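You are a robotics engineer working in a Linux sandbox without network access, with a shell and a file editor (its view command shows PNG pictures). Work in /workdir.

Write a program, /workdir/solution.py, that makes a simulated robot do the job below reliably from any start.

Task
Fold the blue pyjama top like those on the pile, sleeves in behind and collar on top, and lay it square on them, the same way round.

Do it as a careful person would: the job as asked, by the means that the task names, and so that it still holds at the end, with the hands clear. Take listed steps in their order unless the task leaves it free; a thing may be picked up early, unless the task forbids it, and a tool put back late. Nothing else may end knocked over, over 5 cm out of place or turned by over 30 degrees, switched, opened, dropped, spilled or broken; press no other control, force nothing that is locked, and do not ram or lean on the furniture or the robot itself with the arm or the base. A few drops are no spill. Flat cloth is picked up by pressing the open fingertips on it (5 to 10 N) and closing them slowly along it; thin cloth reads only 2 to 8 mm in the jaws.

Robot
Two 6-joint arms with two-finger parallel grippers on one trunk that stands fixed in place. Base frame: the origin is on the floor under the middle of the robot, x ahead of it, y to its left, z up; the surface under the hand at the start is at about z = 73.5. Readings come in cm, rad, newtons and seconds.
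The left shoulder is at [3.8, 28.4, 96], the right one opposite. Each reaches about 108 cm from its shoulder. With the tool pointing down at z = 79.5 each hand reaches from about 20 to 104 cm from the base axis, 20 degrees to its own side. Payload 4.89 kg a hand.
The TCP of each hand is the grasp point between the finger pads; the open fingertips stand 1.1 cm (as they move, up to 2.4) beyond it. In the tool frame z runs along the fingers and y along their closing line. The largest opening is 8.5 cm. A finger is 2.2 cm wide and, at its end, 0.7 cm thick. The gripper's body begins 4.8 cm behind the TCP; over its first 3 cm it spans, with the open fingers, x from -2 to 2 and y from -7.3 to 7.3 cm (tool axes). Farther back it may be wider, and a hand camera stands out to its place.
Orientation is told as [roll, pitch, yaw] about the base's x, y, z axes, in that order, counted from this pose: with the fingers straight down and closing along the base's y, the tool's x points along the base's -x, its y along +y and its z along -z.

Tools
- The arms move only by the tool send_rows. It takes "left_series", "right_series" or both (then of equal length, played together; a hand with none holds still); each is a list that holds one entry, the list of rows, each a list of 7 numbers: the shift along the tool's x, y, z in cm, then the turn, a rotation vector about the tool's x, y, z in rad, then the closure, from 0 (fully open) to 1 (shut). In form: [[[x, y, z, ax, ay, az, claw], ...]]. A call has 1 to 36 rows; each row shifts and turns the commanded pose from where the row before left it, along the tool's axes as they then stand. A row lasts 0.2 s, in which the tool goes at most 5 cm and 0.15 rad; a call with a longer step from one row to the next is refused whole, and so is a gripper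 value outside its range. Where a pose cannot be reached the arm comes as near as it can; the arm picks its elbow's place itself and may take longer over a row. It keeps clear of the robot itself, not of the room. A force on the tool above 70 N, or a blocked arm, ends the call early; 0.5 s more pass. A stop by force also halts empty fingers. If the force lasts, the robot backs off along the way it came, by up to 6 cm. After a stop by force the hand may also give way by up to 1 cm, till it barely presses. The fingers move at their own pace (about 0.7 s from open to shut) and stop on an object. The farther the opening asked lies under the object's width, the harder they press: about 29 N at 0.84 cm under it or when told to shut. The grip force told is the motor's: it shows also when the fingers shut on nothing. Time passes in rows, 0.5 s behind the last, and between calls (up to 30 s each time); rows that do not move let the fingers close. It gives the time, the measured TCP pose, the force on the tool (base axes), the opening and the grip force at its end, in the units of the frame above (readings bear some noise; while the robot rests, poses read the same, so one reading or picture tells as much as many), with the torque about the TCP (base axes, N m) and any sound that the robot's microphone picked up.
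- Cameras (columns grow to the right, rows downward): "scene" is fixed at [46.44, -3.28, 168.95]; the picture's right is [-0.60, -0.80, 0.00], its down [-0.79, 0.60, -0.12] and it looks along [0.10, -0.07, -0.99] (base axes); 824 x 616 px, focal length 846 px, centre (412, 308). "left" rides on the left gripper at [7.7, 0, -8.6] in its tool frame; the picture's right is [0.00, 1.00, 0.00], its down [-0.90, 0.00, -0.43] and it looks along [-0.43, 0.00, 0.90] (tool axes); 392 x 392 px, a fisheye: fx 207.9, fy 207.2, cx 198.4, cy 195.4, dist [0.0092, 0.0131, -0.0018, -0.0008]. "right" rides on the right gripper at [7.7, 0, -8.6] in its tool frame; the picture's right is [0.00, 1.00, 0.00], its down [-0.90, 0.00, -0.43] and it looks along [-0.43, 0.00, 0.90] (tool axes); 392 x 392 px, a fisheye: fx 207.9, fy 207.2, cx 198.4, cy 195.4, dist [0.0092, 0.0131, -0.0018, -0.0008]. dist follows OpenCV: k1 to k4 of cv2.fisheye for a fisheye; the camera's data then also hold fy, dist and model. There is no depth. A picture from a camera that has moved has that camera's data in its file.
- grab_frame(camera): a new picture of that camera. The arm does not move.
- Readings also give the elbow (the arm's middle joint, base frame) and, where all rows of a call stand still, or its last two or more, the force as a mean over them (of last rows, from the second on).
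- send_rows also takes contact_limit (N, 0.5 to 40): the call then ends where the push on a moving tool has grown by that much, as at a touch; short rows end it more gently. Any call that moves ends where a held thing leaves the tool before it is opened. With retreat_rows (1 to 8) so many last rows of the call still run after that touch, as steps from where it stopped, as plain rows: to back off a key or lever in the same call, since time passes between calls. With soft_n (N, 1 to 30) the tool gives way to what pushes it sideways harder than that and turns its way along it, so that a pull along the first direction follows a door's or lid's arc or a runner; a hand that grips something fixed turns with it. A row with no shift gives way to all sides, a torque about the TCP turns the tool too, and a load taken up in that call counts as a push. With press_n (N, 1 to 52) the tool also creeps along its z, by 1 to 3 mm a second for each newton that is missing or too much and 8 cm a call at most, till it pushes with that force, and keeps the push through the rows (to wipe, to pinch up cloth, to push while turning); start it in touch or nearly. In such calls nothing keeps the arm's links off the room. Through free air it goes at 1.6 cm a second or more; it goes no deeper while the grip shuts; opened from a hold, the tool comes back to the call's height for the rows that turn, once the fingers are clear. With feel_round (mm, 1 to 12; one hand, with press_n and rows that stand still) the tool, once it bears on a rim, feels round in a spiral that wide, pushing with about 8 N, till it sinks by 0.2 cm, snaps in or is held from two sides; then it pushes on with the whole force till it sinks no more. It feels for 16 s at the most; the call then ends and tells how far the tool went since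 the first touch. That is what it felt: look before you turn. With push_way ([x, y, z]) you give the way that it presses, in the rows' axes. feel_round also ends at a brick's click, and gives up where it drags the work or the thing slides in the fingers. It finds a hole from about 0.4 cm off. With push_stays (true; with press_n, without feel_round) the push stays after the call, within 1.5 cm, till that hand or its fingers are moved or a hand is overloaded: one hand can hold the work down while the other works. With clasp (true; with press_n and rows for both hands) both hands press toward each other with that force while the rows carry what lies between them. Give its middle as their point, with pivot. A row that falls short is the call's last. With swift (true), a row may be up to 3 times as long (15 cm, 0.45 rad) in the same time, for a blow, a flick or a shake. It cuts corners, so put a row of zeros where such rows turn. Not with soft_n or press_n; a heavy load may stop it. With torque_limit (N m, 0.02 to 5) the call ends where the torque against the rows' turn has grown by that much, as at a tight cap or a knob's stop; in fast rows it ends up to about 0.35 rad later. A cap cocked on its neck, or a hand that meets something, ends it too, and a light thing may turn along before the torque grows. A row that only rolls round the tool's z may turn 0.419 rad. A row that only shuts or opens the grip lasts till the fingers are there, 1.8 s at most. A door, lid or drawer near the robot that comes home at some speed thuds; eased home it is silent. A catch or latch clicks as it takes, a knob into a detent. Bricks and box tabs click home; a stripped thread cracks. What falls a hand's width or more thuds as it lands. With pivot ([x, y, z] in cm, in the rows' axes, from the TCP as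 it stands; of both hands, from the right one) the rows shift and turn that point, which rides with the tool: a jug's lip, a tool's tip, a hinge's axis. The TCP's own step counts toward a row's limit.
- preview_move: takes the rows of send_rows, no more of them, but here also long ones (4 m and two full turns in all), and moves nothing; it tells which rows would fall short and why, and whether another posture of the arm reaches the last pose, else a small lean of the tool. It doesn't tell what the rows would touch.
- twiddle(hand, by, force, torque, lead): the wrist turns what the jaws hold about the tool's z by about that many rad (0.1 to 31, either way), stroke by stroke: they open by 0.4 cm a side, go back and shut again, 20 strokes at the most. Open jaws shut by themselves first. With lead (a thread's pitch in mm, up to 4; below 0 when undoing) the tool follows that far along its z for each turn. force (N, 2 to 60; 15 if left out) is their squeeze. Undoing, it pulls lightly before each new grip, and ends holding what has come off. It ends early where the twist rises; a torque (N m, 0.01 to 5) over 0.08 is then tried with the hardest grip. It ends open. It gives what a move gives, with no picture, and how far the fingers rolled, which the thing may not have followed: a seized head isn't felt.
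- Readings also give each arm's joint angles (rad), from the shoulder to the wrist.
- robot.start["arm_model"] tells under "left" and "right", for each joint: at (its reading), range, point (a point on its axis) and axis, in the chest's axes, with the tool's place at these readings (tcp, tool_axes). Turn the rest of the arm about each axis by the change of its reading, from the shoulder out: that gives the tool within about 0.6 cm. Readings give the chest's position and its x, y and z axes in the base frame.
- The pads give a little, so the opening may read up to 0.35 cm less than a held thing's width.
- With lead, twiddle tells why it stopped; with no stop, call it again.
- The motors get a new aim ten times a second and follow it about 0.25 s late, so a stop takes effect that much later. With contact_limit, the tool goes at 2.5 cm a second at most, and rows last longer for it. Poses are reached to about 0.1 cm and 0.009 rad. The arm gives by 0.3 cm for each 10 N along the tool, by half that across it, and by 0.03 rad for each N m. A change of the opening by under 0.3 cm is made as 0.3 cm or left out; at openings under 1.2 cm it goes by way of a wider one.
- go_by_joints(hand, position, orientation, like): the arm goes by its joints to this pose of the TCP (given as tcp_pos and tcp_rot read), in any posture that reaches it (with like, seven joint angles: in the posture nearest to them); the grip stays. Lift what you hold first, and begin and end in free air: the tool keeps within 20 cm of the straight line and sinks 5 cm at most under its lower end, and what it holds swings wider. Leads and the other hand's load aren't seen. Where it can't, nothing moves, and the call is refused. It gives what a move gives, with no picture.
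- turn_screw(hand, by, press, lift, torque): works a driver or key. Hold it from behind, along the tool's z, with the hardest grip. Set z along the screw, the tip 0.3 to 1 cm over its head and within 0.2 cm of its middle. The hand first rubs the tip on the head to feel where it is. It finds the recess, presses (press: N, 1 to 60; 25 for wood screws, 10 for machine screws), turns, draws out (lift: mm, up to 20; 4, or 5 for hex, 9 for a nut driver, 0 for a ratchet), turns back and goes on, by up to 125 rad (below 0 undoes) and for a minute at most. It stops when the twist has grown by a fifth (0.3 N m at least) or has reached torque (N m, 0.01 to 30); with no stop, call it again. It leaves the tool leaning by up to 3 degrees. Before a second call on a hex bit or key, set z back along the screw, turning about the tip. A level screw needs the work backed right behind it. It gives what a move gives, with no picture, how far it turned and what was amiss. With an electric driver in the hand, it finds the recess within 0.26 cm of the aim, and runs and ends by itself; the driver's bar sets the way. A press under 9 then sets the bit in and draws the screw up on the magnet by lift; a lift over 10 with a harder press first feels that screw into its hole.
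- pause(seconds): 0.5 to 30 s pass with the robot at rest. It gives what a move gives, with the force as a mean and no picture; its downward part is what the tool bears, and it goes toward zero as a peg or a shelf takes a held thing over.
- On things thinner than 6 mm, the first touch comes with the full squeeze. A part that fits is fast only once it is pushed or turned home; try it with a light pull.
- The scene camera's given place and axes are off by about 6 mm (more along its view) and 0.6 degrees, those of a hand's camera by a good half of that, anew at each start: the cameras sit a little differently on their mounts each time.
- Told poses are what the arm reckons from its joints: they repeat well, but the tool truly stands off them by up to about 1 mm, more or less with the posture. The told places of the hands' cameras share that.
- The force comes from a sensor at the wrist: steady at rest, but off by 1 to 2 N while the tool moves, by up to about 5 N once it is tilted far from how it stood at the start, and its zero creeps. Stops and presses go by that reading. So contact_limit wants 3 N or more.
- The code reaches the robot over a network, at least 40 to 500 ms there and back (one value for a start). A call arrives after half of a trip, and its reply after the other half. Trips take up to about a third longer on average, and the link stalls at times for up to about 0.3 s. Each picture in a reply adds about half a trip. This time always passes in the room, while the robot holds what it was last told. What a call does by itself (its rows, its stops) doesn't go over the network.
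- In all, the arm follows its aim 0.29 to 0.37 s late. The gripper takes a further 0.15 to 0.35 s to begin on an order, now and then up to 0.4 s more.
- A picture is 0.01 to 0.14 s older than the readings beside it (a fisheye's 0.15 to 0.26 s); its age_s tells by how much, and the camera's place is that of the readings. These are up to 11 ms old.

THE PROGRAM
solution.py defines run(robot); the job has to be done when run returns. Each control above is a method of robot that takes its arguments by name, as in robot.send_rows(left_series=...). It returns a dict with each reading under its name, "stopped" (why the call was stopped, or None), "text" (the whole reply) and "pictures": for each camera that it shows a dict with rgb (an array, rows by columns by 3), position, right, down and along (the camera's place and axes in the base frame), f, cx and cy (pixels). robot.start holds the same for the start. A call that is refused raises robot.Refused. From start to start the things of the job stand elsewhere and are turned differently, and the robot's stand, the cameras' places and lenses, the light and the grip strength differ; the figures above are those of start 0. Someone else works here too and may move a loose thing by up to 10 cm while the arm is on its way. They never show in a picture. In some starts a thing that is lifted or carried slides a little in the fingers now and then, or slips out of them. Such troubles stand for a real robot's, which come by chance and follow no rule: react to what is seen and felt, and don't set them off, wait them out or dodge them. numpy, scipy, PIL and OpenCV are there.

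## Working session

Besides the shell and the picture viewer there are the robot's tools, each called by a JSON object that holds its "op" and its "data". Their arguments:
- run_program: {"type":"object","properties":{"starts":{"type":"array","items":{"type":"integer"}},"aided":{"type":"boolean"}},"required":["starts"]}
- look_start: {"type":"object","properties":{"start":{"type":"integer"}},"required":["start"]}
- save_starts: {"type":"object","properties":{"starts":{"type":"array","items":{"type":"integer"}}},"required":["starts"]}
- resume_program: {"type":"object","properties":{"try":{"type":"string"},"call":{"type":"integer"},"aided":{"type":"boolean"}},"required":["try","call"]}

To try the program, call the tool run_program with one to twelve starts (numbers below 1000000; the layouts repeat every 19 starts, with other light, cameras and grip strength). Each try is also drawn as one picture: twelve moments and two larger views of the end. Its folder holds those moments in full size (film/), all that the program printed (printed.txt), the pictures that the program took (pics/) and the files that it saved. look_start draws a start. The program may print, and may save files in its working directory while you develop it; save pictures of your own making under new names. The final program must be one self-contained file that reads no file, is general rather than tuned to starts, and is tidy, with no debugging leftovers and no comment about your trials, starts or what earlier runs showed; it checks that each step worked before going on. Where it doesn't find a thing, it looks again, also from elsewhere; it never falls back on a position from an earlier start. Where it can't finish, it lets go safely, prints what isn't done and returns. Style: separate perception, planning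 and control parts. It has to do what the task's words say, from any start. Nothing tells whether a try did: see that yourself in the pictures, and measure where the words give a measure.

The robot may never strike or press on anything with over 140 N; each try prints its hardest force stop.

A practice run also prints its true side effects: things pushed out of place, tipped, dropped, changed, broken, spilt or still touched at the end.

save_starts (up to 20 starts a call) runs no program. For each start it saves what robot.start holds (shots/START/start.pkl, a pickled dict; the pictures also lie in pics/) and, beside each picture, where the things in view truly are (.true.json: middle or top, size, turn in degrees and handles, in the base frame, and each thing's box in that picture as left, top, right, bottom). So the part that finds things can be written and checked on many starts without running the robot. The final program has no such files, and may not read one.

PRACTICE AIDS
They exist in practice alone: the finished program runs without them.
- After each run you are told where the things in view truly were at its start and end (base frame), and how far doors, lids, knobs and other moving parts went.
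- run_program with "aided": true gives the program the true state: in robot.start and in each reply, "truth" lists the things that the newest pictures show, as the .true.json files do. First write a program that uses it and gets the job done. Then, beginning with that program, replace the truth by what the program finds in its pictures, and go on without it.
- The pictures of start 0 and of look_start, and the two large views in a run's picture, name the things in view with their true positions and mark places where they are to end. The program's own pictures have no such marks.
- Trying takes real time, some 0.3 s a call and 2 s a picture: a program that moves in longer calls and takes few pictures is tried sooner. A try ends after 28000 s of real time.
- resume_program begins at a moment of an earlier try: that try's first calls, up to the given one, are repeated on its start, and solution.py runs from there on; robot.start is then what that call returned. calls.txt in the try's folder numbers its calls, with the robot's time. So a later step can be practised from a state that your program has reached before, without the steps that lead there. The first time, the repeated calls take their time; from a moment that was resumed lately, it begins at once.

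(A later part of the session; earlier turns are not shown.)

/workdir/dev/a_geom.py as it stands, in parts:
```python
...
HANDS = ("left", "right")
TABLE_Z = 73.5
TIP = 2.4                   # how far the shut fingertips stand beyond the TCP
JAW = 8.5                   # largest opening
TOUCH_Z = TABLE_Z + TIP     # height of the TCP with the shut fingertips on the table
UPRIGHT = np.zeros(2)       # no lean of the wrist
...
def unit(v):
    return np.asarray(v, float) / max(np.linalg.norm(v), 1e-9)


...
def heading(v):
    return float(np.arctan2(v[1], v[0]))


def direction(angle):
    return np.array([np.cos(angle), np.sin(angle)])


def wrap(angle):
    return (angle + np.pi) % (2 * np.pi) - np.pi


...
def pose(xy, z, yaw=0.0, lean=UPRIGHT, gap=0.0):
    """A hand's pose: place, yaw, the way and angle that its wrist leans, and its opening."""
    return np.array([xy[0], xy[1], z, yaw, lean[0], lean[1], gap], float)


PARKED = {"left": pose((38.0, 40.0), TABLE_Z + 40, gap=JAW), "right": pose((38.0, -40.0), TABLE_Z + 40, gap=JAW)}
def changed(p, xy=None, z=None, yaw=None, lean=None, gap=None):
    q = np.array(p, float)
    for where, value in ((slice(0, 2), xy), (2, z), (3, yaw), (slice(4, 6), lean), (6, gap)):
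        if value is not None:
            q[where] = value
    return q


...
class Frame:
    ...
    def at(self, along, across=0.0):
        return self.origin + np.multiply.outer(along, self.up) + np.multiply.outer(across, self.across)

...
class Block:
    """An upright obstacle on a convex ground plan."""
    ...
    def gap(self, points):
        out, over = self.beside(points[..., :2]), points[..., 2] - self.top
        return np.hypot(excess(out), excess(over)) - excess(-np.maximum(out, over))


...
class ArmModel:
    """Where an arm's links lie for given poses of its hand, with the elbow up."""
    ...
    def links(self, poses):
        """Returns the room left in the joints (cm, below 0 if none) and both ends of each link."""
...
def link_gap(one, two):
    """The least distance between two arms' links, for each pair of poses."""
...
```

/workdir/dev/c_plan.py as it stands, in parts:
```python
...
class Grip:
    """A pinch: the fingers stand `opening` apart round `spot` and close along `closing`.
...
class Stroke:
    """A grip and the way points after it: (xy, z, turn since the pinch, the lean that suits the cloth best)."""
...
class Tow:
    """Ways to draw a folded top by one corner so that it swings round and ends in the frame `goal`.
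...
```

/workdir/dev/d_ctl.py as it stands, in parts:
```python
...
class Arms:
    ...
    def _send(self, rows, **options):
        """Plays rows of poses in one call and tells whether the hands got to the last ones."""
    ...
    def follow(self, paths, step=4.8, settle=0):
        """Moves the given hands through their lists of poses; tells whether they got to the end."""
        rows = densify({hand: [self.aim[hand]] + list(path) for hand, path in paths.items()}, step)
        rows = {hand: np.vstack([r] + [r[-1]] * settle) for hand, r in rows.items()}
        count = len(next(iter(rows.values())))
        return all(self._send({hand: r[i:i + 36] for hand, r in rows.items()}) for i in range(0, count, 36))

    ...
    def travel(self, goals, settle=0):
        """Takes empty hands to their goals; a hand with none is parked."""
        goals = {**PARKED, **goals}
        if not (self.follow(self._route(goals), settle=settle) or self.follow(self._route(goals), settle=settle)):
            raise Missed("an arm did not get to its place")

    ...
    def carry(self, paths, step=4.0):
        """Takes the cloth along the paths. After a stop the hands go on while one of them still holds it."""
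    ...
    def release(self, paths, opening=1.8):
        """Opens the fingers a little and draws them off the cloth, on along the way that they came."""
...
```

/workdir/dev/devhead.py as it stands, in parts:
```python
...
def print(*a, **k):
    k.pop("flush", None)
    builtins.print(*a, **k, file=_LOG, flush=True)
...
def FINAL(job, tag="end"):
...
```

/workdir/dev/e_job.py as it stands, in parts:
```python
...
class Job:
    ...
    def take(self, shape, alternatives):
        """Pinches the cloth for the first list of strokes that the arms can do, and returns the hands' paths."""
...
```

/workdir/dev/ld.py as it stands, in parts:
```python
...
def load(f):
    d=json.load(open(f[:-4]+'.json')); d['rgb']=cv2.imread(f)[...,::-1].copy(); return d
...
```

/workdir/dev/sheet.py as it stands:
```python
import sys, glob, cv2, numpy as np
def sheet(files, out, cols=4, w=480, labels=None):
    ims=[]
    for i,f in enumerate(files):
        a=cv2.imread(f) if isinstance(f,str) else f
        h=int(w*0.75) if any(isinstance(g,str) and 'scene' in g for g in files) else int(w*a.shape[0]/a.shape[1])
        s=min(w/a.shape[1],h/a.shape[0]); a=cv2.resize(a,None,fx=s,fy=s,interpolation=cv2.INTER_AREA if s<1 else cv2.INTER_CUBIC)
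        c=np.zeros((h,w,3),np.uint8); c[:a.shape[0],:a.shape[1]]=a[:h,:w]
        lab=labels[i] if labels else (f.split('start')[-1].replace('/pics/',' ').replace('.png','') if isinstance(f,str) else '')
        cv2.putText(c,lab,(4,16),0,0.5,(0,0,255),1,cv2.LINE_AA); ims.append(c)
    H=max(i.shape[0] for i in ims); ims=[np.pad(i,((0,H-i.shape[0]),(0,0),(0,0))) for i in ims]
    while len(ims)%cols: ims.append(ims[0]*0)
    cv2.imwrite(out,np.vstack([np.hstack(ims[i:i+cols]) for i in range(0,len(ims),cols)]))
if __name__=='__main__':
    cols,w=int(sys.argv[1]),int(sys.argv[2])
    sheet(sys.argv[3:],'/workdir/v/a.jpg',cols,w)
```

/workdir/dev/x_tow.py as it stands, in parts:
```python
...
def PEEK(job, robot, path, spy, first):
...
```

{"op": "run_program", "data": {"starts": [6,7,10,13], "aided": true}}

```text
start 6: the program ran to its end; ended at 269 s after 676 calls; force stops 0; side effects: none; picture: runs/017_start6/film.png
truly, at the start (base frame, cm): blue pyjama top middle [39.0, -4.5, 77.0], its own corners (two of the hem, then the upper outer ends) [[39.7, -9.1, 73.8], [40.2, -5.0, 73.6], [46.0, 0.3, 73.6], [28.8, -6.9, 73.6]], the middle of its top edge [37.3, 0.7, 74.2], 21% lying open; laundry tub middle [73.7, 14.0, 75.7], turned -86.0 degrees; cover of the grey paperback book middle [73.0, 47.0, 106.9], turned to -0.0 degrees (shut 0.0, open 180.0); front half of the grey paperback book middle [73.0, 47.0, 106.4], turned to -0.0 degrees (shut 0.0, open 180.0); grey paperback book middle [73.0, 47.0, 105.5], turned -84.0 degrees; folded pyjama top middle [39.9, -67.0, 76.6], turned -88.0 degrees
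truly, at the end (base frame, cm): blue pyjama top middle [39.0, -4.5, 77.0], its own corners (two of the hem, then the upper outer ends) [[39.7, -9.1, 73.8], [40.2, -5.0, 73.6], [46.0, 0.3, 73.6], [28.8, -6.9, 73.6]], the middle of its top edge [37.3, 0.7, 74.2], 21% lying open; laundry tub middle [73.7, 14.0, 75.7], turned -86.0 degrees
truly, parts that move: cover of the grey paperback book turns from 0 (shut) to 180 (open) degrees: -0 at the start, -0 to -0 on the way, -0 at the end; front half of the grey paperback book turns from 0 (shut) to 180 (open) degrees: -0 at the start, -0 to -0 on the way, -0 at the end

start 7: the program ran to its end; ended at 42 s after 701 calls; force stops 0; side effects: none; picture: runs/017_start7/film.png
truly, at the start (base frame, cm): blue pyjama top middle [56.4, -27.3, 77.0], its own corners (two of the hem, then the upper outer ends) [[56.7, -31.9, 73.8], [57.6, -27.8, 73.6], [63.7, -22.9, 73.6], [46.0, -28.9, 73.6]], the middle of its top edge [55.1, -21.9, 74.1], 21% lying open; folded pyjama top middle [53.9, -78.8, 76.6], turned -84.0 degrees; folded pyjama top middle [53.9, -78.1, 74.5], turned -87.0 degrees; cover of the grey paperback book middle [83.0, 27.0, 106.9], turned to -0.0 degrees (shut 0.0, open 180.0); front half of the grey paperback book middle [83.0, 27.0, 106.4], turned to -0.0 degrees (shut 0.0, open 180.0); grey paperback book middle [83.0, 27.0, 105.5], turned -84.0 degrees; laundry tub middle [83.7, -6.0, 75.7], turned -86.0 degrees
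truly, at the end (base frame, cm): blue pyjama top middle [56.4, -27.3, 77.0], its own corners (two of the hem, then the upper outer ends) [[56.7, -31.9, 73.8], [57.6, -27.8, 73.6], [63.7, -22.9, 73.6], [46.0, -28.9, 73.6]], the middle of its top edge [55.1, -21.9, 74.1], 21% lying open
truly, parts that move: cover of the grey paperback book turns from 0 (shut) to 180 (open) degrees: -0 at the start, -0 to -0 on the way, -0 at the end; front half of the grey paperback book turns from 0 (shut) to 180 (open) degrees: -0 at the start, -0 to -0 on the way, -0 at the end

start 10: the program ran to its end; ended at 165 s after 701 calls; force stops 0; side effects: none; picture: runs/017_start10/film.png
truly, at the start (base frame, cm): blue pyjama top middle [39.3, -14.1, 77.0], its own corners (two of the hem, then the upper outer ends) [[38.5, -18.7, 73.8], [40.4, -15.0, 73.6], [47.6, -11.9, 73.6], [28.9, -13.0, 73.6]], the middle of its top edge [39.5, -8.6, 74.2], 20% lying open; laundry tub middle [73.7, 14.0, 75.7], turned -86.0 degrees; folded pyjama top middle [41.4, -53.8, 76.6], turned -117.0 degrees; grey paperback book middle [73.0, 47.0, 105.5], turned -84.0 degrees; front half of the grey paperback book middle [73.0, 47.0, 106.4], turned to -0.0 degrees (shut 0.0, open 180.0); folded pyjama top middle [41.2, -53.0, 74.5], turned -119.0 degrees
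truly, at the end (base frame, cm): blue pyjama top middle [39.3, -14.1, 77.0], its own corners (two of the hem, then the upper outer ends) [[38.5, -18.7, 73.8], [40.4, -15.0, 73.6], [47.6, -11.9, 73.6], [28.9, -13.0, 73.6]], the middle of its top edge [39.5, -8.6, 74.2], 20% lying open; folded pyjama top middle [41.4, -53.8, 76.6], turned -117.0 degrees; folded pyjama top middle [41.2, -53.0, 74.5], turned -119.0 degrees; laundry tub middle [73.7, 14.0, 75.7], turned -86.0 degrees
truly, parts that move: front half of the grey paperback book turns from 0 (shut) to 180 (open) degrees: -0 at the start, -0 to -0 on the way, -0 at the end

start 13: the program ran to its end; ended at 114 s after 701 calls; force stops 0; side effects: none; picture: runs/017_start13/film.png
truly, at the start (base frame, cm): blue pyjama top middle [51.6, -5.0, 77.0], its own corners (two of the hem, then the upper outer ends) [[53.4, -9.2, 73.8], [52.8, -5.1, 73.6], [57.2, 1.5, 73.6], [42.2, -9.7, 73.6]], the middle of its top edge [48.7, -0.3, 74.2], 20% lying open; cover of the grey paperback book middle [83.0, 47.0, 106.9], turned to -0.0 degrees (shut 0.0, open 180.0); front half of the grey paperback book middle [83.0, 47.0, 106.4], turned to -0.0 degrees (shut 0.0, open 180.0); grey paperback book middle [83.0, 47.0, 105.5], turned -84.0 degrees
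truly, at the end (base frame, cm): blue pyjama top middle [51.6, -5.0, 77.0], its own corners (two of the hem, then the upper outer ends) [[53.4, -9.2, 73.8], [52.8, -5.1, 73.6], [57.2, 1.5, 73.6], [42.2, -9.7, 73.6]], the middle of its top edge [48.7, -0.3, 74.2], 20% lying open
truly, parts that move: cover of the grey paperback book turns from 0 (shut) to 180 (open) degrees: -0 at the start, -0 to -0 on the way, -0 at the end; front half of the grey paperback book turns from 0 (shut) to 180 (open) degrees: -0 at the start, -0 to -0 on the way, -0 at the end
```

```bash
cd /workdir/dev; cat > t8.py <<'EOF'
exec(open('a_geom.py').read())
import re,glob,pickle,collections
np.set_printoptions(precision=1,suppress=True,linewidth=200)
import matplotlib; matplotlib.use('Agg'); import matplotlib.pyplot as plt
EOF
python3 -c "import matplotlib" ; python3 - <<'EOF'
import pickle,glob,re,collections
for f in sorted(glob.glob('/workdir/runs/017*/prev.pkl')):
    d=pickle.load(open(f,'rb')); c=collections.Counter(re.sub(r'[-\d.]+','N',t).replace('\n',' ')[:230] for _,_,t in d)
    print(f,len(d))
    for k,v in c.most_common(7): print('  ',v,k)
EOF
```

```text
/workdir/runs/017_start10/prev.pkl 700
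   496 every row is in reach
   48 left hand would fall short: row N, N (row N: the arm would meet the other arm; short by N cm and N rad; another posture of the arm reaches the last pose)
   47 left hand would fall short: row N, N (row N: the arm would meet the other arm; short by N cm and N rad; no clear posture reaches the last pose from here)
   34 left hand would fall short: row N, N (row N: the arm would meet the other arm; short by N cm and N rad; no clear posture reaches the last pose from here; it does with the tool turned by [N, N, N] rad about the base axes)
   27 left hand would fall short: row N (row N: the arm would meet the robot's body; short by N cm and N rad; no clear posture reaches the last pose from here)
   23 left hand would fall short: row N (row N: the arm would meet the other arm; short by N cm and N rad; no clear posture reaches the last pose from here; it does with the tool turned by [N, N, N] rad about the base axes)
   17 left hand would fall short: row N (row N: the arm would meet the other arm; short by N cm and N rad; another posture of the arm reaches the last pose)
/workdir/runs/017_start13/prev.pkl 700
   664 every row is in reach
   29 right hand would fall short: row N (row N: the arm would meet the robot's body; short by N cm and N rad; no clear posture reaches the last pose from here)
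   4 right hand would fall short: row N, N (row N: the arm would meet the robot's body; short by N cm and N rad; another posture of the arm reaches the last pose)
   2 right hand would fall short: row N (row N: the arm would meet the robot's body; short by N cm and N rad; no clear posture reaches the last pose from here; it does with the tool turned by [N, N, N] rad about the base axes)
   1 right hand would fall short: row N (row N: the arm would meet the other arm; short by N cm and N rad; no clear posture reaches the last pose from here)
/workdir/runs/017_start6/prev.pkl 675
   487 every row is in reach
   51 left hand would fall short: row N, N (row N: the arm would meet the other arm; short by N cm and N rad; another posture of the arm reaches the last pose)
   35 left hand would fall short: row N, N (row N: the arm would meet the other arm; short by N cm and N rad; no clear posture reaches the last pose from here)
   32 left hand would fall short: row N (row N: the arm would meet the robot's body; short by N cm and N rad; no clear posture reaches the last pose from here)
   27 left hand would fall short: row N, N (row N: the arm would meet the other arm; short by N cm and N rad; no clear posture reaches the last pose from here; it does with the tool turned by [N, N, N] rad about the base axes)
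   20 left hand would fall short: row N (row N: the arm would meet the other arm; short by N cm and N rad; no clear posture reaches the last pose from here; it does with the tool turned by [N, N, N] rad about the base axes)
   12 left hand would fall short: row N (row N: the arm would meet the robot's body; short by N cm and N rad; no clear posture reaches the last pose from here; it does with the tool turned by [N, N, N] rad about the base axes)
/workdir/runs/017_start7/prev.pkl 700
   659 every row is in reach
   30 right hand would fall short: row N (row N: the arm would meet the robot's body; short by N cm and N rad; no clear posture reaches the last pose from here)
   7 right hand would fall short: row N (row N: the arm would meet the robot's body; short by N cm and N rad; no clear posture reaches the last pose from here; it does with the tool turned by [N, N, N] rad about the base axes)
   4 right hand would fall short: row N, N (row N: the arm would meet the robot's body; short by N cm and N rad; another posture of the arm reaches the last pose)Traceback (most recent call last):
  File "<string>", line 1, in <module>
    import matplotlib
ModuleNotFoundError: No module named 'matplotlib'
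```

```bash
cd /workdir/dev; cat > t8.py <<'EOF'
exec(open('a_geom.py').read())
import re,glob,pickle,collections
np.set_printoptions(precision=1,suppress=True,linewidth=200)
st=pickle.load(open('/workdir/shots/5/start.pkl','rb')); M={h:ArmModel(st,h) for h in HANDS}
D=[x for f in glob.glob('/workdir/runs/017*/prev.pkl') for x in pickle.load(open(f,'rb'))]
out=[]
for h in HANDS:
    d=[x for x in D if x[0]==h and 'other arm' not in x[2]]
    P=np.array([x[1] for x in d]); bad=np.array(["body" in x[2] for x in d]); room,a,b=M[h].links(P)
    base=M[h].base
    im=np.full((500,1500,3),255,np.uint8)
    kn=b[:,3]; wr=b[:,4]; fe=b[:,2]; el=a[:,2]
    feats=[(np.hypot(*(kn-base)[:,:2].T),kn[:,2]-96+15),(kn[:,0]+5,kn[:,2]-96+15),(np.abs(kn[:,1]+10)*.8,kn[:,0]+5)]
    for k,(u,v) in enumerate(feats):
        for i in np.argsort(bad): cv2.circle(im,(int(k*500+u[i]*8),int(500-v[i]*12)),3,(0,0,255) if bad[i] else (0,170,0),-1)
        for g in range(0,63,10): cv2.line(im,(k*500+g*8,0),(k*500+g*8,500),(200,200,200)); cv2.line(im,(k*500,500-g*12),(k*500+500,500-g*12),(200,200,200))
    out.append(im)
    print(h,base,bad.sum())
    for i in np.flatnonzero(bad)[:14]: print(P[i,:6],'kn',kn[i],'fe',fe[i],'wr',wr[i],'el',el[i],re.findall(r'short by ([\d.]+)',d[i][2]))
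cv2.imwrite('/workdir/v/a.jpg',np.vstack(out))
EOF
python3 t8.py
```

```text
left [ 6. 42. 96.] 79
[16.  -5.1 78.  -1.6  0.1 -0. ] kn [ 14.3   3.1 102.8] fe [ 25.1   9.8 102.8] wr [ 19.6  -5.4 102. ] el [ 13.7  28.2 135.5] ['4.5']
[17.2  0.6 77.   1.6  0.2  0.3] kn [14.5 14.8 98.8] fe [23.4 23.8 98.8] wr [21.6  7.8 99.6] el [ 15.2  31.9 136.3] ['5.5']
[16.3  3.5 81.9  1.6  0.6  0. ] kn [ 24.1   9.7 106.1] fe [ 32.2  19.5 106.1] wr [ 30.9   4.1 101.2] el [ 13.7  34.7 137.2] ['0.4']
[18.6 10.9 76.7  1.6 -0.2  0.1] kn [ 6.5 21.2 97.5] fe [16.  29.6 97.5] wr [ 12.9  14.  100. ] el [ 13.9  32.  136.6] ['2.2']
[14.8 10.6 81.1 -1.6 -0.2 -0.1] kn [  4.2  18.  103.8] fe [ 15.2  24.3 103.8] wr [  9.1   9.3 104.6] el [  6.2  40.2 138.5] ['1.6']
[14.5  3.  81.7 -1.6 -0.4  0.1] kn [  2.4  15.1 101.5] fe [ 14.1  19.9 101.5] wr [  6.    6.2 104.1] el [  8.5  33.8 137.7] ['0.9']
[17.7 -7.4 81.2  0.   0.3 -0.3] kn [ 19.4  -5.9 107.3] fe [ 30.2   0.7 107.3] wr [ 24.2 -13.8 103.6] el [ 15.3  25.3 134. ] ['0.9']
[ 17.6 -14.7  75.9   0.    0.   -0. ] kn [ 13.8  -6.7 100.5] fe [ 25.4  -1.3 100.5] wr [ 18.1 -15.7 100.1] el [ 15.2  20.5 131.5] ['2.3']
[17.5 11.6 80.4 -1.6 -0.  -0. ] kn [ 10.   18.5 104.6] fe [ 19.2  27.3 104.6] wr [ 17.   11.3 104.6] el [  5.6  41.4 138.5] ['1.0']
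[16.1 13.  79.9  1.6  0.6  0. ] kn [ 22.5  17.9 104.8] fe [ 28.5  29.1 104.8] wr [30.  13.9 99.6] el [ 10.4  38.8 138.2] ['2.5']
[15.5 -8.3 80.6 -1.6 -0.2  0.4] kn [ 7.3  8.7 98.8] fe [18.7 14.2 98.8] wr [ 11.4   0.4 102.8] el [ 12.5  27.1 135.3] ['2.2']
[16.7 13.  78.3  1.6 -0.  -0. ] kn [  8.7  20.1 102.2] fe [ 17.7  28.9 102.2] wr [ 15.6  12.9 102.5] el [  7.3  39.6 138.4] ['4.1']
[15.3  8.5 77.2  1.6  0.   0. ] kn [  9.9  16.4 101.6] fe [ 19.7  24.5 101.6] wr [ 16.4   8.7 101.4] el [ 10.2  35.9 137.9] ['5.4']
[ 17.5 -14.6  77.   -1.6   0.5  -0.1] kn [ 25.  -10.2 101.7] fe [ 35.5  -3.1 101.7] wr [ 30.1 -17.7  97.5] el [ 20.1  19.9 129.5] ['5.1']
right [  6. -42.  96.] 76
[15.  -9.  80.2 -1.6  0.1  0.4] kn [ 12.   -6.7 106.1] fe [ 22.8 -13.4 106.1] wr [ 16.9   1.1 102.1] el [ 10.4 -33.5 137.4] ['2.6']
[14.5  1.3 79.6  0.   0.1  0.3] kn [ 11.7   0.4 105.6] fe [ 23.2  -5.2 105.6] wr [ 15.9   8.9 102.5] el [ 12.1 -27.9 135.6] ['3.1']
[16.3 -7.  78.3  1.6  0.1 -0.1] kn [ 12.6 -16.  102.6] fe [ 21.7 -24.9 102.6] wr [ 19.6  -8.8 102.2] el [ 10.  -36.9 138. ] ['4.2']
[ 16.3 -73.8  83.    0.   -0.6  -0.3] kn [  6.8 -71.8 107.3] fe [ -4.7 -66.4 107.3] wr [  3.1 -79.7 102.4] el [  5.4 -44.8 138.4] ['38.2']
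[ 17.6 -12.3  78.3   1.6  -0.6  -0. ] kn [ -0.2 -22.1  94.8] fe [ 11.5 -27.1  94.8] wr [  3.5 -13.4  97.9] el [ 12.9 -23.8 133.8] ['2.0']
[ 17.2 -76.7  78.5   0.   -0.7  -0.2] kn [  5.1 -72.5 101.3] fe [ -6.2 -66.5 101.3] wr [  1.  -80.1  96.2] el [  1.4 -52.3 137. ] ['40.6']
[15.4  4.1 80.5  0.   0.4  0. ] kn [ 19.1  -3.2 105.4] fe [ 29.2 -11.  105.4] wr [ 25.    4.4 102.7] el [ 14.2 -30.3 136. ] ['2.3']
[18.2  4.2 75.9  0.  -0.8 -0.1] kn [-0.4 -6.8 90.6] fe [12.  -9.4 90.6] wr [ 1.5  2.6 93.4] el [ 10.7 -16.  129.3] ['4.2']
[17.9 -2.6 77.2 -1.6  0.6  0.4] kn [ 25.8   0.8 102. ] fe [ 35.3  -7.6 102. ] wr [30.8  6.6 95.6] el [ 19.4 -25.7 132.9] ['4.8']
[21.3 -4.2 76.7  1.6 -0.4 -0.1] kn [  6.8 -15.3  95.5] fe [ 17.6 -22.1  95.5] wr [11.8 -7.3 98.8] el [ 15.1 -26.1 134.4] ['1.9']
[ 14.5 -15.3  77.2   1.6   0.3   0.3] kn [ 15.2 -15.  103.3] fe [ 23.9 -24.3 103.3] wr [21.9 -8.8 99.3] el [ 10.5 -36.9 138. ] ['5.5']
[23.5  4.  78.5  1.6 -0.5 -0.6] kn [  8.6 -14.7  89.4] fe [ 19.1 -21.9  89.4] wr [12.8 -8.7 96.2] el [ 21.1 -19.  128.4] ['0.7']
[15.2 -0.1 78.5  0.   0.   0.1] kn [ 11.2  -7.  103.4] fe [ 22.2 -13.5 103.4] wr [ 16.4   1.5 102.6] el [ 11.6 -31.3 136.8] ['4.1']
[14.4  2.9 78.1 -1.6  0.3 -0.3] kn [ 14.2 -12.4  99.4] fe [ 23.7 -20.8  99.4] wr [ 20.7  -4.9 100.1] el [ 14.7 -31.  136.1] ['4.7']
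```

View /workdir/v/a.jpg

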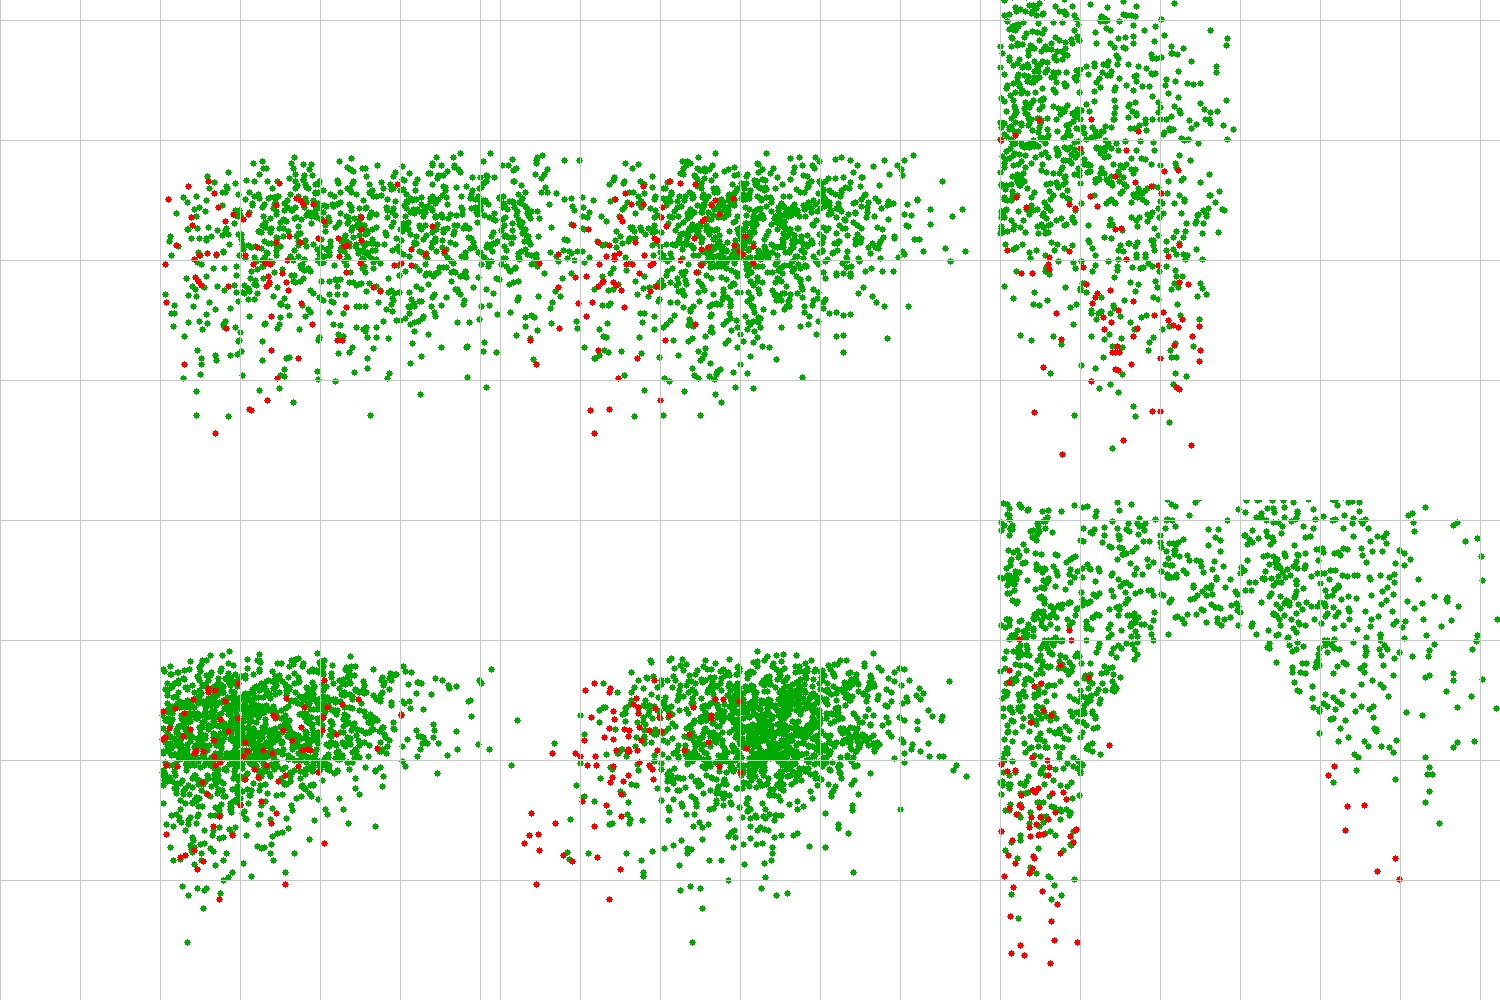

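```bash
cd /workdir/dev; cat > t8.py <<'EOF'
exec(open('a_geom.py').read())
import re,glob,pickle,collections
np.set_printoptions(precision=1,suppress=True,linewidth=200)
st=pickle.load(open('/workdir/shots/5/start.pkl','rb')); M={h:ArmModel(st,h) for h in HANDS}
D=[x for f in glob.glob('/workdir/runs/017*/prev.pkl') for x in pickle.load(open(f,'rb'))]
d=[x for x in D if 'other arm' not in x[2]]
P=np.array([x[1] for x in d]); bad=np.array(["body" in x[2] for x in d]); H=np.array([x[0] for x in d])
pts=np.zeros((len(d),9,5,3))
for h in HANDS:
    _,a,b=M[h].links(P[H==h]); pts[H==h]=a[:,:,None]+(b-a)[:,:,None]*np.linspace(0,1,5)[:,None]
sel=P[:,1]>-45
res=[]
for X in (12,14,16,18,20):
  for Y in (10,12,14,16,18):
    for Z in (74,76,78,80,82):
      for ch in (0,4,8):
        B=Block(np.array([(-20,-Y),(X-ch-.01,-Y),(X,-Y+ch+.01),(X,Y-ch-.01),(X-ch-.01,Y),(-20,Y)],float),Z)
        g=(B.gap(pts[sel]).min(2)-ArmModel.RADII).min(1)
        th=np.percentile(g[bad[sel]],93)
        res.append(((g[~bad[sel]]<th).sum(),X,Y,Z,ch,th))
res.sort(); print(res[:6])
_,X,Y,Z,ch,th=res[0]
B=Block(np.array([(-20,-Y),(X-ch-.01,-Y),(X,-Y+ch+.01),(X,Y-ch-.01),(X-ch-.01,Y),(-20,Y)],float),Z)
G=(B.gap(pts).min(2)-ArmModel.RADII); g=G.min(1)
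for i in np.flatnonzero(bad&(g>th)): print(H[i],P[i,:6],'g %.1f'%g[i],'kn',pts[i,3,-1],'fe',pts[i,2,-1],re.findall(r'short by ([\d.]+)',d[i][2]))
for h,p in (('left',(22.9,-14.4,80,-1.6,-.7,.4,0)),('left',(22.5,-4.7,77,1.6,-.3,0,3)),('right',(21.2,-29.8,77.8,1.5,.05,.6,3)),('left',(25.3,-10.5,79.6,-1.6,-.75,0,0)),('right',(28.4,-30,78,1.57,-.14,.33,3)),('right',(41.85,-62.5,81.5,-1.52,-.75,0,3))):
    _,a,b=M[h].links(np.array(p,float)); q=a[:,:,None]+(b-a)[:,:,None]*np.linspace(0,1,5)[:,None]; print(h,p,(B.gap(q).min(2)-ArmModel.RADII)[0],_)
# other arm
for x in [0]:
    d=[x for x in D if x[0]=='left' and 'body' not in x[2] and 'row 1' not in x[2]]; P=np.array([x[1] for x in d]); bad=np.array(['other arm' in x[2] for x in d])
    g=link_gap(M['left'].links(P),M['right'].links(np.array([PARKED['right']]*len(P))))
    print('other arm: bad gaps',np.percentile(g[bad],[50,90,97,100]),'ok',np.percentile(g[~bad],[0,1,3,10]))
EOF
python3 t8.py
```

```text
[(np.int64(16), 14, 18, 78, 0, np.float64(2.5753318253566575)), (np.int64(18), 14, 16, 78, 0, np.float64(2.6412096103481377)), (np.int64(19), 16, 18, 80, 0, np.float64(0.29966782384359014)), (np.int64(21), 16, 16, 80, 0, np.float64(0.41258456277189015)), (np.int64(23), 18, 18, 82, 0, np.float64(-1.740157028631978)), (np.int64(28), 14, 16, 76, 0, np.float64(4.158459334956738))]
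left [17.7 -7.4 81.2  0.   0.3 -0.3] g 2.8 kn [ 19.4  -5.9 107.3] fe [ 30.2   0.7 107.3] ['0.9']
right [ 16.3 -73.8  83.    0.   -0.6  -0.3] g 28.4 kn [  6.8 -71.8 107.3] fe [ -4.7 -66.4 107.3] ['38.2']
right [ 17.2 -76.7  78.5   0.   -0.7  -0.2] g 28.9 kn [  5.1 -72.5 101.3] fe [ -6.2 -66.5 101.3] ['40.6']
right [23.5  4.  78.5  1.6 -0.5 -0.6] g 3.7 kn [  8.6 -14.7  89.4] fe [ 19.1 -21.9  89.4] ['0.7']
right [ 21.4 -69.   77.8  -1.6  -0.7  -0.1] g 29.1 kn [  9.2 -64.  100.4] fe [ -2.  -57.8 100.4] ['31.7']
right [20.2 -3.5 76.   1.6  0.  -0. ] g 3.2 kn [ 14.  -11.2 100.2] fe [ 23.8 -19.3 100.2] ['0.6']
right [19.1  4.6 77.7 -1.6 -0.2 -0.2] g 3.1 kn [10.5 -7.5 99.2] fe [ 21.5 -13.8  99.2] ['1.0']
right [19.2 -7.6 76.7  1.6  0.  -0. ] g 3.1 kn [ 12.5 -15.2 100.8] fe [ 21.8 -23.8 100.8] ['1.2']
right [ 15.1 -79.5  82.    0.   -0.3   0.3] g 28.0 kn [ 11.1 -64.4 102.9] fe [ -0.6 -59.4 102.9] ['37.5']
right [ 16.  -26.4  79.1   1.6  -0.    0.5] g 5.5 kn [  8.7 -21.  103.6] fe [ 17.4 -30.2 103.6] ['3.8']
right [ 16.6 -23.1  80.4  -1.6   0.6   0.1] g 4.0 kn [ 21.9 -23.8 106. ] fe [ 25.2 -36.1 106. ] ['2.2']
right [ 16.5 -58.1  79.5   0.   -0.2  -0.5] g 26.4 kn [ 14.4 -62.3 105.3] fe [  2.2 -59.  105.3] ['19.4']
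right [ 15.5 -75.7  83.5   0.   -0.6  -0.1] g 29.4 kn [  5.7 -68.9 106.8] fe [ -5.2 -62.5 106.8] ['39.5']
right [16.4  3.9 82.3  1.6  0.1  0.1] g 2.6 kn [ 14.3  -2.3 107.6] fe [ 25.2  -8.8 107.6] ['0.4']
right [ 20.8 -70.9  77.2   0.   -0.4   0. ] g 27.1 kn [ 13.7 -61.3 100.5] fe [  1.7 -57.3 100.5] ['27.7']
right [ 22.5 -65.3  78.1   0.   -0.6  -0.4] g 27.4 kn [ 11.2 -66.9 101.7] fe [ -0.7 -62.6 101.7] ['28.3']
left [22.   9.2 77.   1.6 -0.3 -0.4] g 3.3 kn [ 10.8   8.5 100.7] fe [ 21.6  15.1 100.7] ['0.7']
left [16.6 13.3 82.1  0.   0.   0.1] g 2.7 kn [  9.4  21.2 106.1] fe [ 17.8  30.8 106.1] ['0.4']
left [21.5  7.7 76.6 -1.6 -0.2 -0.2] g 3.4 kn [ 11.5  10.8 100.6] fe [ 21.9  18.1 100.6] ['0.4']
left (22.9, -14.4, 80, -1.6, -0.7, 0.4, 0) [20.1 42.9  8.2  8.3  6.8  4.6  3.4  8.2  4.5] [12.6]
left (22.5, -4.7, 77, 1.6, -0.3, 0, 3) [18.7 48.6 17.4 16.4 16.   5.3  3.   6.2  7.1] [4.5]
right (21.2, -29.8, 77.8, 1.5, 0.05, 0.6, 3) [15.3 53.3 23.  19.4 17.1  8.2  7.7 11.5 10.1] [2.1]
left (25.3, -10.5, 79.6, -1.6, -0.75, 0, 0) [20.2 44.8 12.2 12.3 11.6  5.4  4.7 10.6  7.3] [7.5]
right (28.4, -30, 78, 1.57, -0.14, 0.33, 3) [14.5 53.3 24.6 19.1 19.  13.6 13.1 16.8 15.4] [-1.]
right (41.85, -62.5, 81.5, -1.52, -0.75, 0, 3) [20.7 59.6 38.  35.6 33.2 42.3 44.8 49.7 39.6] [-0.3]
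other arm: bad gaps [0.7 3.1 4.4 7. ] ok [1.1 2.5 3.6 6.1]
```

```bash
cd /workdir/dev
cat > tail.py <<'EOF'
def EXPERIMENT(job, robot, shape, packet, pile, goal):
    A = job.arms
    tow = Tow(packet, goal, job.room); frame = packet.frame
    grip = Grip(frame.at(*tow.corner), frame.up + frame.across, opening=4.5, height=0.3)
    first = unit(frame.at(*tow.lever) - frame.origin); last = unit(goal.at(*tow.lever) - goal.origin)
    turn = wrap(heading(last) - heading(first) + 2) - 2
    end = goal.at(*(tow.corner + (0.4, 0.9))); top = pile.top + TIP
    s = grip.held
    way = [(s - 3 * first, TOUCH_Z + 10, 0, 0.3 * first), (s - 10 * first, TOUCH_Z + 20, 0, UPRIGHT), (s - 16 * first, TOUCH_Z + 32, 0, UPRIGHT),
           ((s - 16 * first + end - 27 * last) / 2, TOUCH_Z + 33, turn / 2, UPRIGHT), (end - 27 * last, TOUCH_Z + 33, turn, UPRIGHT), (end - 25 * last, top + 24, turn, UPRIGHT),
           (end - 20 * last, top + 17, turn, 0.2 * last), (end - 14 * last, top + 11, turn, 0.4 * last), (end - 7 * last, top + 6, turn, 0.6 * last), (end, top + 1.2, turn, 0.6 * last)]
    paths = job.take(shape, [[Stroke(grip, way)]])
    spy = pose((44, -22), TABLE_Z + 16, -1.25, 0.72 * direction(1.9), JAW)
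    A.carry({"right": paths["right"][:4]})
    PEEK(job, robot, paths["right"][4:], spy, 30)
    A.release(paths, 2.4)
    FINAL(job, "end1")
    for along, across in ((-9, -6.5), (-9, 6.5), (-9, 0)):
        p = pose(pile.frame.at(along, across), top + 6, 1.57)
        A.travel({"right": p}); A.follow({"right": [changed(p, z=top + 1.5)]})
        A._send({"right": np.array([A.aim["right"]] * 4)}, press_n=9.0)
        A.follow({"right": [p]})
EOF
./mk.sh a_geom.py devhead.py b_see.py c_plan.py d_ctl.py e_job.py x_tow.py x_5.py tail.py; sed -n '/^VIEW 1/,/^VIEW 2/p' ../runs/014_start5/log.txt | cut -c1-170
```

```text
built
VIEW 1 area 253 [ 54.48 -13.62] [{'own_corners': [[53.8, -18.2, 73.8], [55.9, -14.6, 73.6], [63.3, -11.9, 73.6], [44.6, -11.9, 73.6]], 'neck': [55.4, -8.2, 74.2], 'top_z'
PLAN twists 1 cost 0.20
  mv t=42.1 w=52 n=17  | l [63.19 -9.73 83.33  0.68  0.23  0.19] g3.6 F[0.9, -0.6, 1.4] | r [ 44.51 -15.22  83.25   0.04  -0.3   -0.02] g3.6 F[-0.3, 0.9, 1.7] 
  mv t=44.3 w=64 n=3  | l [63.1  -9.83 76.37  0.68  0.24  0.19] g3.6 F[0.7, -0.5, 1.6] | r [ 44.55 -15.32  76.25   0.05  -0.3   -0.01] g3.6 F[-0.2, 0.2, 2.9] 
  mv t=45.9 w=89 n=3 {'press_n': 7.0} | l [63.1  -9.91 76.22  0.68  0.23  0.19] g3.65 F[-0.2, -0.2, 6.6] | r [ 44.6  -15.31  76.21   0.05  -0.3   -0.01] g3.6 F[-0.4, 0.3,
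  mv t=52.1 w=218 n=2 {'press_n': 7.0} | l [63.07 -9.94 76.34  0.68  0.23  0.19] g0.67 F[1.2, -0.4, 7.2] | r [ 44.65 -15.3   76.31   0.05  -0.3   -0.01] g0.41 F[-0.5, 0.3
  mv t=55.9 w=293 n=14  | l [ 34.6   -2.66 111.59   1.57   0.    -0.01] g0.35 F[0.7, -0.9, 0.0] | r [ 34.53 -37.5  111.59   1.56   0.18   0.17] g0.41 F[-0.3, 0.0, -0.8] 
  mv t=57.0 w=310 n=1  | l [ 34.6   -1.41 111.6    1.58   0.    -0.  ] g0.35 F[0.0, -1.2, -0.8] | r [ 34.56 -38.85 111.66   1.56   0.18   0.17] g0.41 F[-0.3, 0.6, -0.8] 
  mv t=58.3 w=331 n=1  | l [ 34.63  -0.12 111.57   1.58   0.    -0.  ] g0.35 F[0.2, -2.0, -0.7] | r [ 34.54 -40.08 111.63   1.57   0.18   0.18] g0.41 F[-0.7, 1.7, -0.4] 
  mv t=59.5 w=350 n=1  | l [ 34.58   0.55 111.67   1.58   0.    -0.  ] g0.35 F[-0.9, -2.8, 0.3] | r [ 34.57 -40.78 111.61   1.57   0.18   0.18] g0.41 F[-0.3, 2.6, -0.7] 
  mv t=63.3 w=411 n=14  | l [69.72  0.68 76.9   1.56  0.   -0.  ] g0.35 F[-1.9, -1.6, 5.5] | r [ 69.55 -40.83  76.68   1.57   0.    -0.  ] g0.41 F[-0.8, 2.1, 2.0] 
  mv t=65.3 w=444 n=2  | l [70.32  0.73 76.78  1.57 -0.    0.  ] g1.77 F[-0.2, -0.4, 1.5] | r [ 70.12 -40.79  76.66   1.57   0.    -0.  ] g1.8 F[-0.5, 0.5, -0.1] 
  mv t=66.7 w=462 n=2  | l [71.74  0.75 80.12  1.57  0.    0.  ] g1.77 F[0.1, 0.0, 0.4] | r [ 71.71 -40.81  80.14   1.57   0.    -0.  ] g1.8 F[-0.1, 0.3, -0.4] 
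  mv t=71.1 w=468 n=17  | l [ 37.99  39.98 113.51   0.    -0.    -0.  ] g8.53 F[0.0, 0.0, -0.2] | r [ 59.39 -20.15 113.48   0.    -0.     0.  ] g8.53 F[-0.1, 0.2, 0.1] 
VIEW 2 area 856 [ 58.3  -17.46] [{'own_corners': [[43.9, -31.0, 73.7], [47.2, -3.9, 73.7], [69.3, 1.3, 74.1], [68.2, -39.8, 74.3]], 'neck': [59.6, -16.4, 74.1], 'top_z': 
```

{"op": "resume_program", "data": {"try": "014_start5", "call": 71, "aided": true}}

```text
start 5: the program ran to its end; ended at 248 s after 41 calls; force stops 0; side effects: none; picture: runs/018_start5/film.png
truly, at the start (base frame, cm): blue pyjama top middle [54.9, -13.7, 77.0], its own corners (two of the hem, then the upper outer ends) [[53.8, -18.2, 73.8], [55.9, -14.6, 73.6], [63.3, -11.9, 73.6], [44.6, -11.9, 73.6]], the middle of its top edge [55.4, -8.2, 74.2], 21% lying open; folded pyjama top middle [53.1, -62.0, 76.6], turned -87.0 degrees; folded pyjama top middle [53.0, -61.6, 74.5], turned -90.0 degrees; cover of the grey paperback book middle [88.0, 42.0, 106.9], turned to -0.0 degrees (shut 0.0, open 180.0); front half of the grey paperback book middle [88.0, 42.0, 106.4], turned to -0.0 degrees (shut 0.0, open 180.0); grey paperback book middle [88.0, 42.0, 105.5], turned -84.0 degrees
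truly, at the end (base frame, cm): blue pyjama top middle [51.2, -60.0, 78.1], its own corners (two of the hem, then the upper outer ends) [[54.4, -51.5, 75.8], [59.2, -61.0, 78.8], [54.2, -60.1, 78.5], [56.2, -43.2, 74.3]], the middle of its top edge [63.0, -64.0, 78.2], 37% lying open; folded pyjama top middle [53.0, -61.6, 74.5], turned -90.0 degrees
truly, parts that move: cover of the grey paperback book turns from 0 (shut) to 180 (open) degrees: -0 at the start, -0 to -0 on the way, -0 at the end; front half of the grey paperback book turns from 0 (shut) to 180 (open) degrees: -0 at the start, -0 to -0 on the way, -0 at the end
```

```bash
cd /workdir/dev; d=$(ls ../runs | tail -1); grep -E "^(PEEK|END|PACKET)" ../runs/$d/log.txt | sed 's/\[{.own.*neck/neck/' | cut -c1-260; grep press_n ../runs/$d/log.txt | cut -c1-130;  python3 - $d <<'EOF'
import sys,glob,cv2,numpy as np,re
from sheet import sheet
d=sys.argv[1]; ims=[];labs=[]
for f in sorted(glob.glob(f'/workdir/runs/{d}/k*.png')):
    a=cv2.imread(f)[::-1,::-1]; a=a[20:300,50:330]; ims.append(np.clip((a/255.)**0.6*290,0,255).astype(np.uint8)); labs.append(f.split('/')[-1])
for t in('end1','end'): ims.append(cv2.imread(f'/workdir/runs/{d}/o_{t}.png')[170:470,170:470]); labs.append(t)
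sheet(ims,'/workdir/v/a.jpg',4,420,labs)
EOF
```

```text
PEEK 0 [11.82 10.77] z 108.9 [([53.1, -62.0], -87.0), ([53.0, -61.6], -90.0)]
PEEK 1 [10.28  9.5 ] z 104.1 [([53.1, -62.0], -87.0), ([53.0, -61.6], -90.0)]
PEEK 2 [6.41 6.33] z 97.1 [([53.1, -62.0], -87.0), ([53.0, -61.6], -90.0)]
PEEK 3 [1.76 2.53] z 91.1 [([53.1, -62.0], -87.0), ([53.0, -61.6], -90.0)]
PEEK 4 [-3.65 -1.9 ] z 86.1 [([53.1, -62.0], -87.0), ([53.0, -61.6], -90.0)]
PEEK 5 [-10.12  -7.19] z 81.4 [([53.0, -61.6], -90.0)]
END [-12.   -10.33] [11.2 16.8] marks [-1.85 -2.45] neck': [63.1, -64.0, 78.3], 'top_z': 80.8, 'lies_open': 0.37, 'corners': [[43.5, -71.7, 79.7], [62.3, -72.4, 77.9], [55.5, -42.4, 74.2], [47.4, -46.0, 74.5]]}] [([53.0, -61.6, 74.5], -90.0)]
END [-12.18 -10.33] [11.02 16.8 ] marks [-1.93 -2.38] neck': [63.0, -64.0, 78.2], 'top_z': 80.7, 'lies_open': 0.37, 'corners': [[62.2, -72.5, 77.9], [55.6, -42.3, 74.2], [47.5, -46.0, 74.4], [42.4, -71.4, 78.4]]}] [([53.0, -61.6, 74.5], -90.0)]
  mv t=187.2 w=32 n=3 {'press_n': 7.0} | r [ 51.8  -11.66  76.51   2.41  -0.    -0.  ] g4.55 F[-0.7, 0.7, 7.2] 
  mv t=189.7 w=53 n=2 {'press_n': 7.0} | r [ 51.79 -11.74  76.71   2.41  -0.    -0.  ] g0.64 F[-1.0, -0.2, 6.9] 
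  mv t=229.2 w=276 n=4 {'press_n': 9.0} | r [ 44.03 -69.1   80.88   1.57  -0.    -0.  ] g0.0 F[0.3, -0.1, 4.3] 
  mv t=235.5 w=305 n=4 {'press_n': 9.0} | r [ 43.42 -56.11  80.6    1.57   0.     0.  ] g0.0 F[-0.1, -0.2, 1.8] 
  mv t=241.6 w=332 n=4 {'press_n': 9.0} | r [ 43.7  -62.44  80.57   1.56   0.     0.  ] g0.0 F[0.1, 0.5, 2.2] 
```

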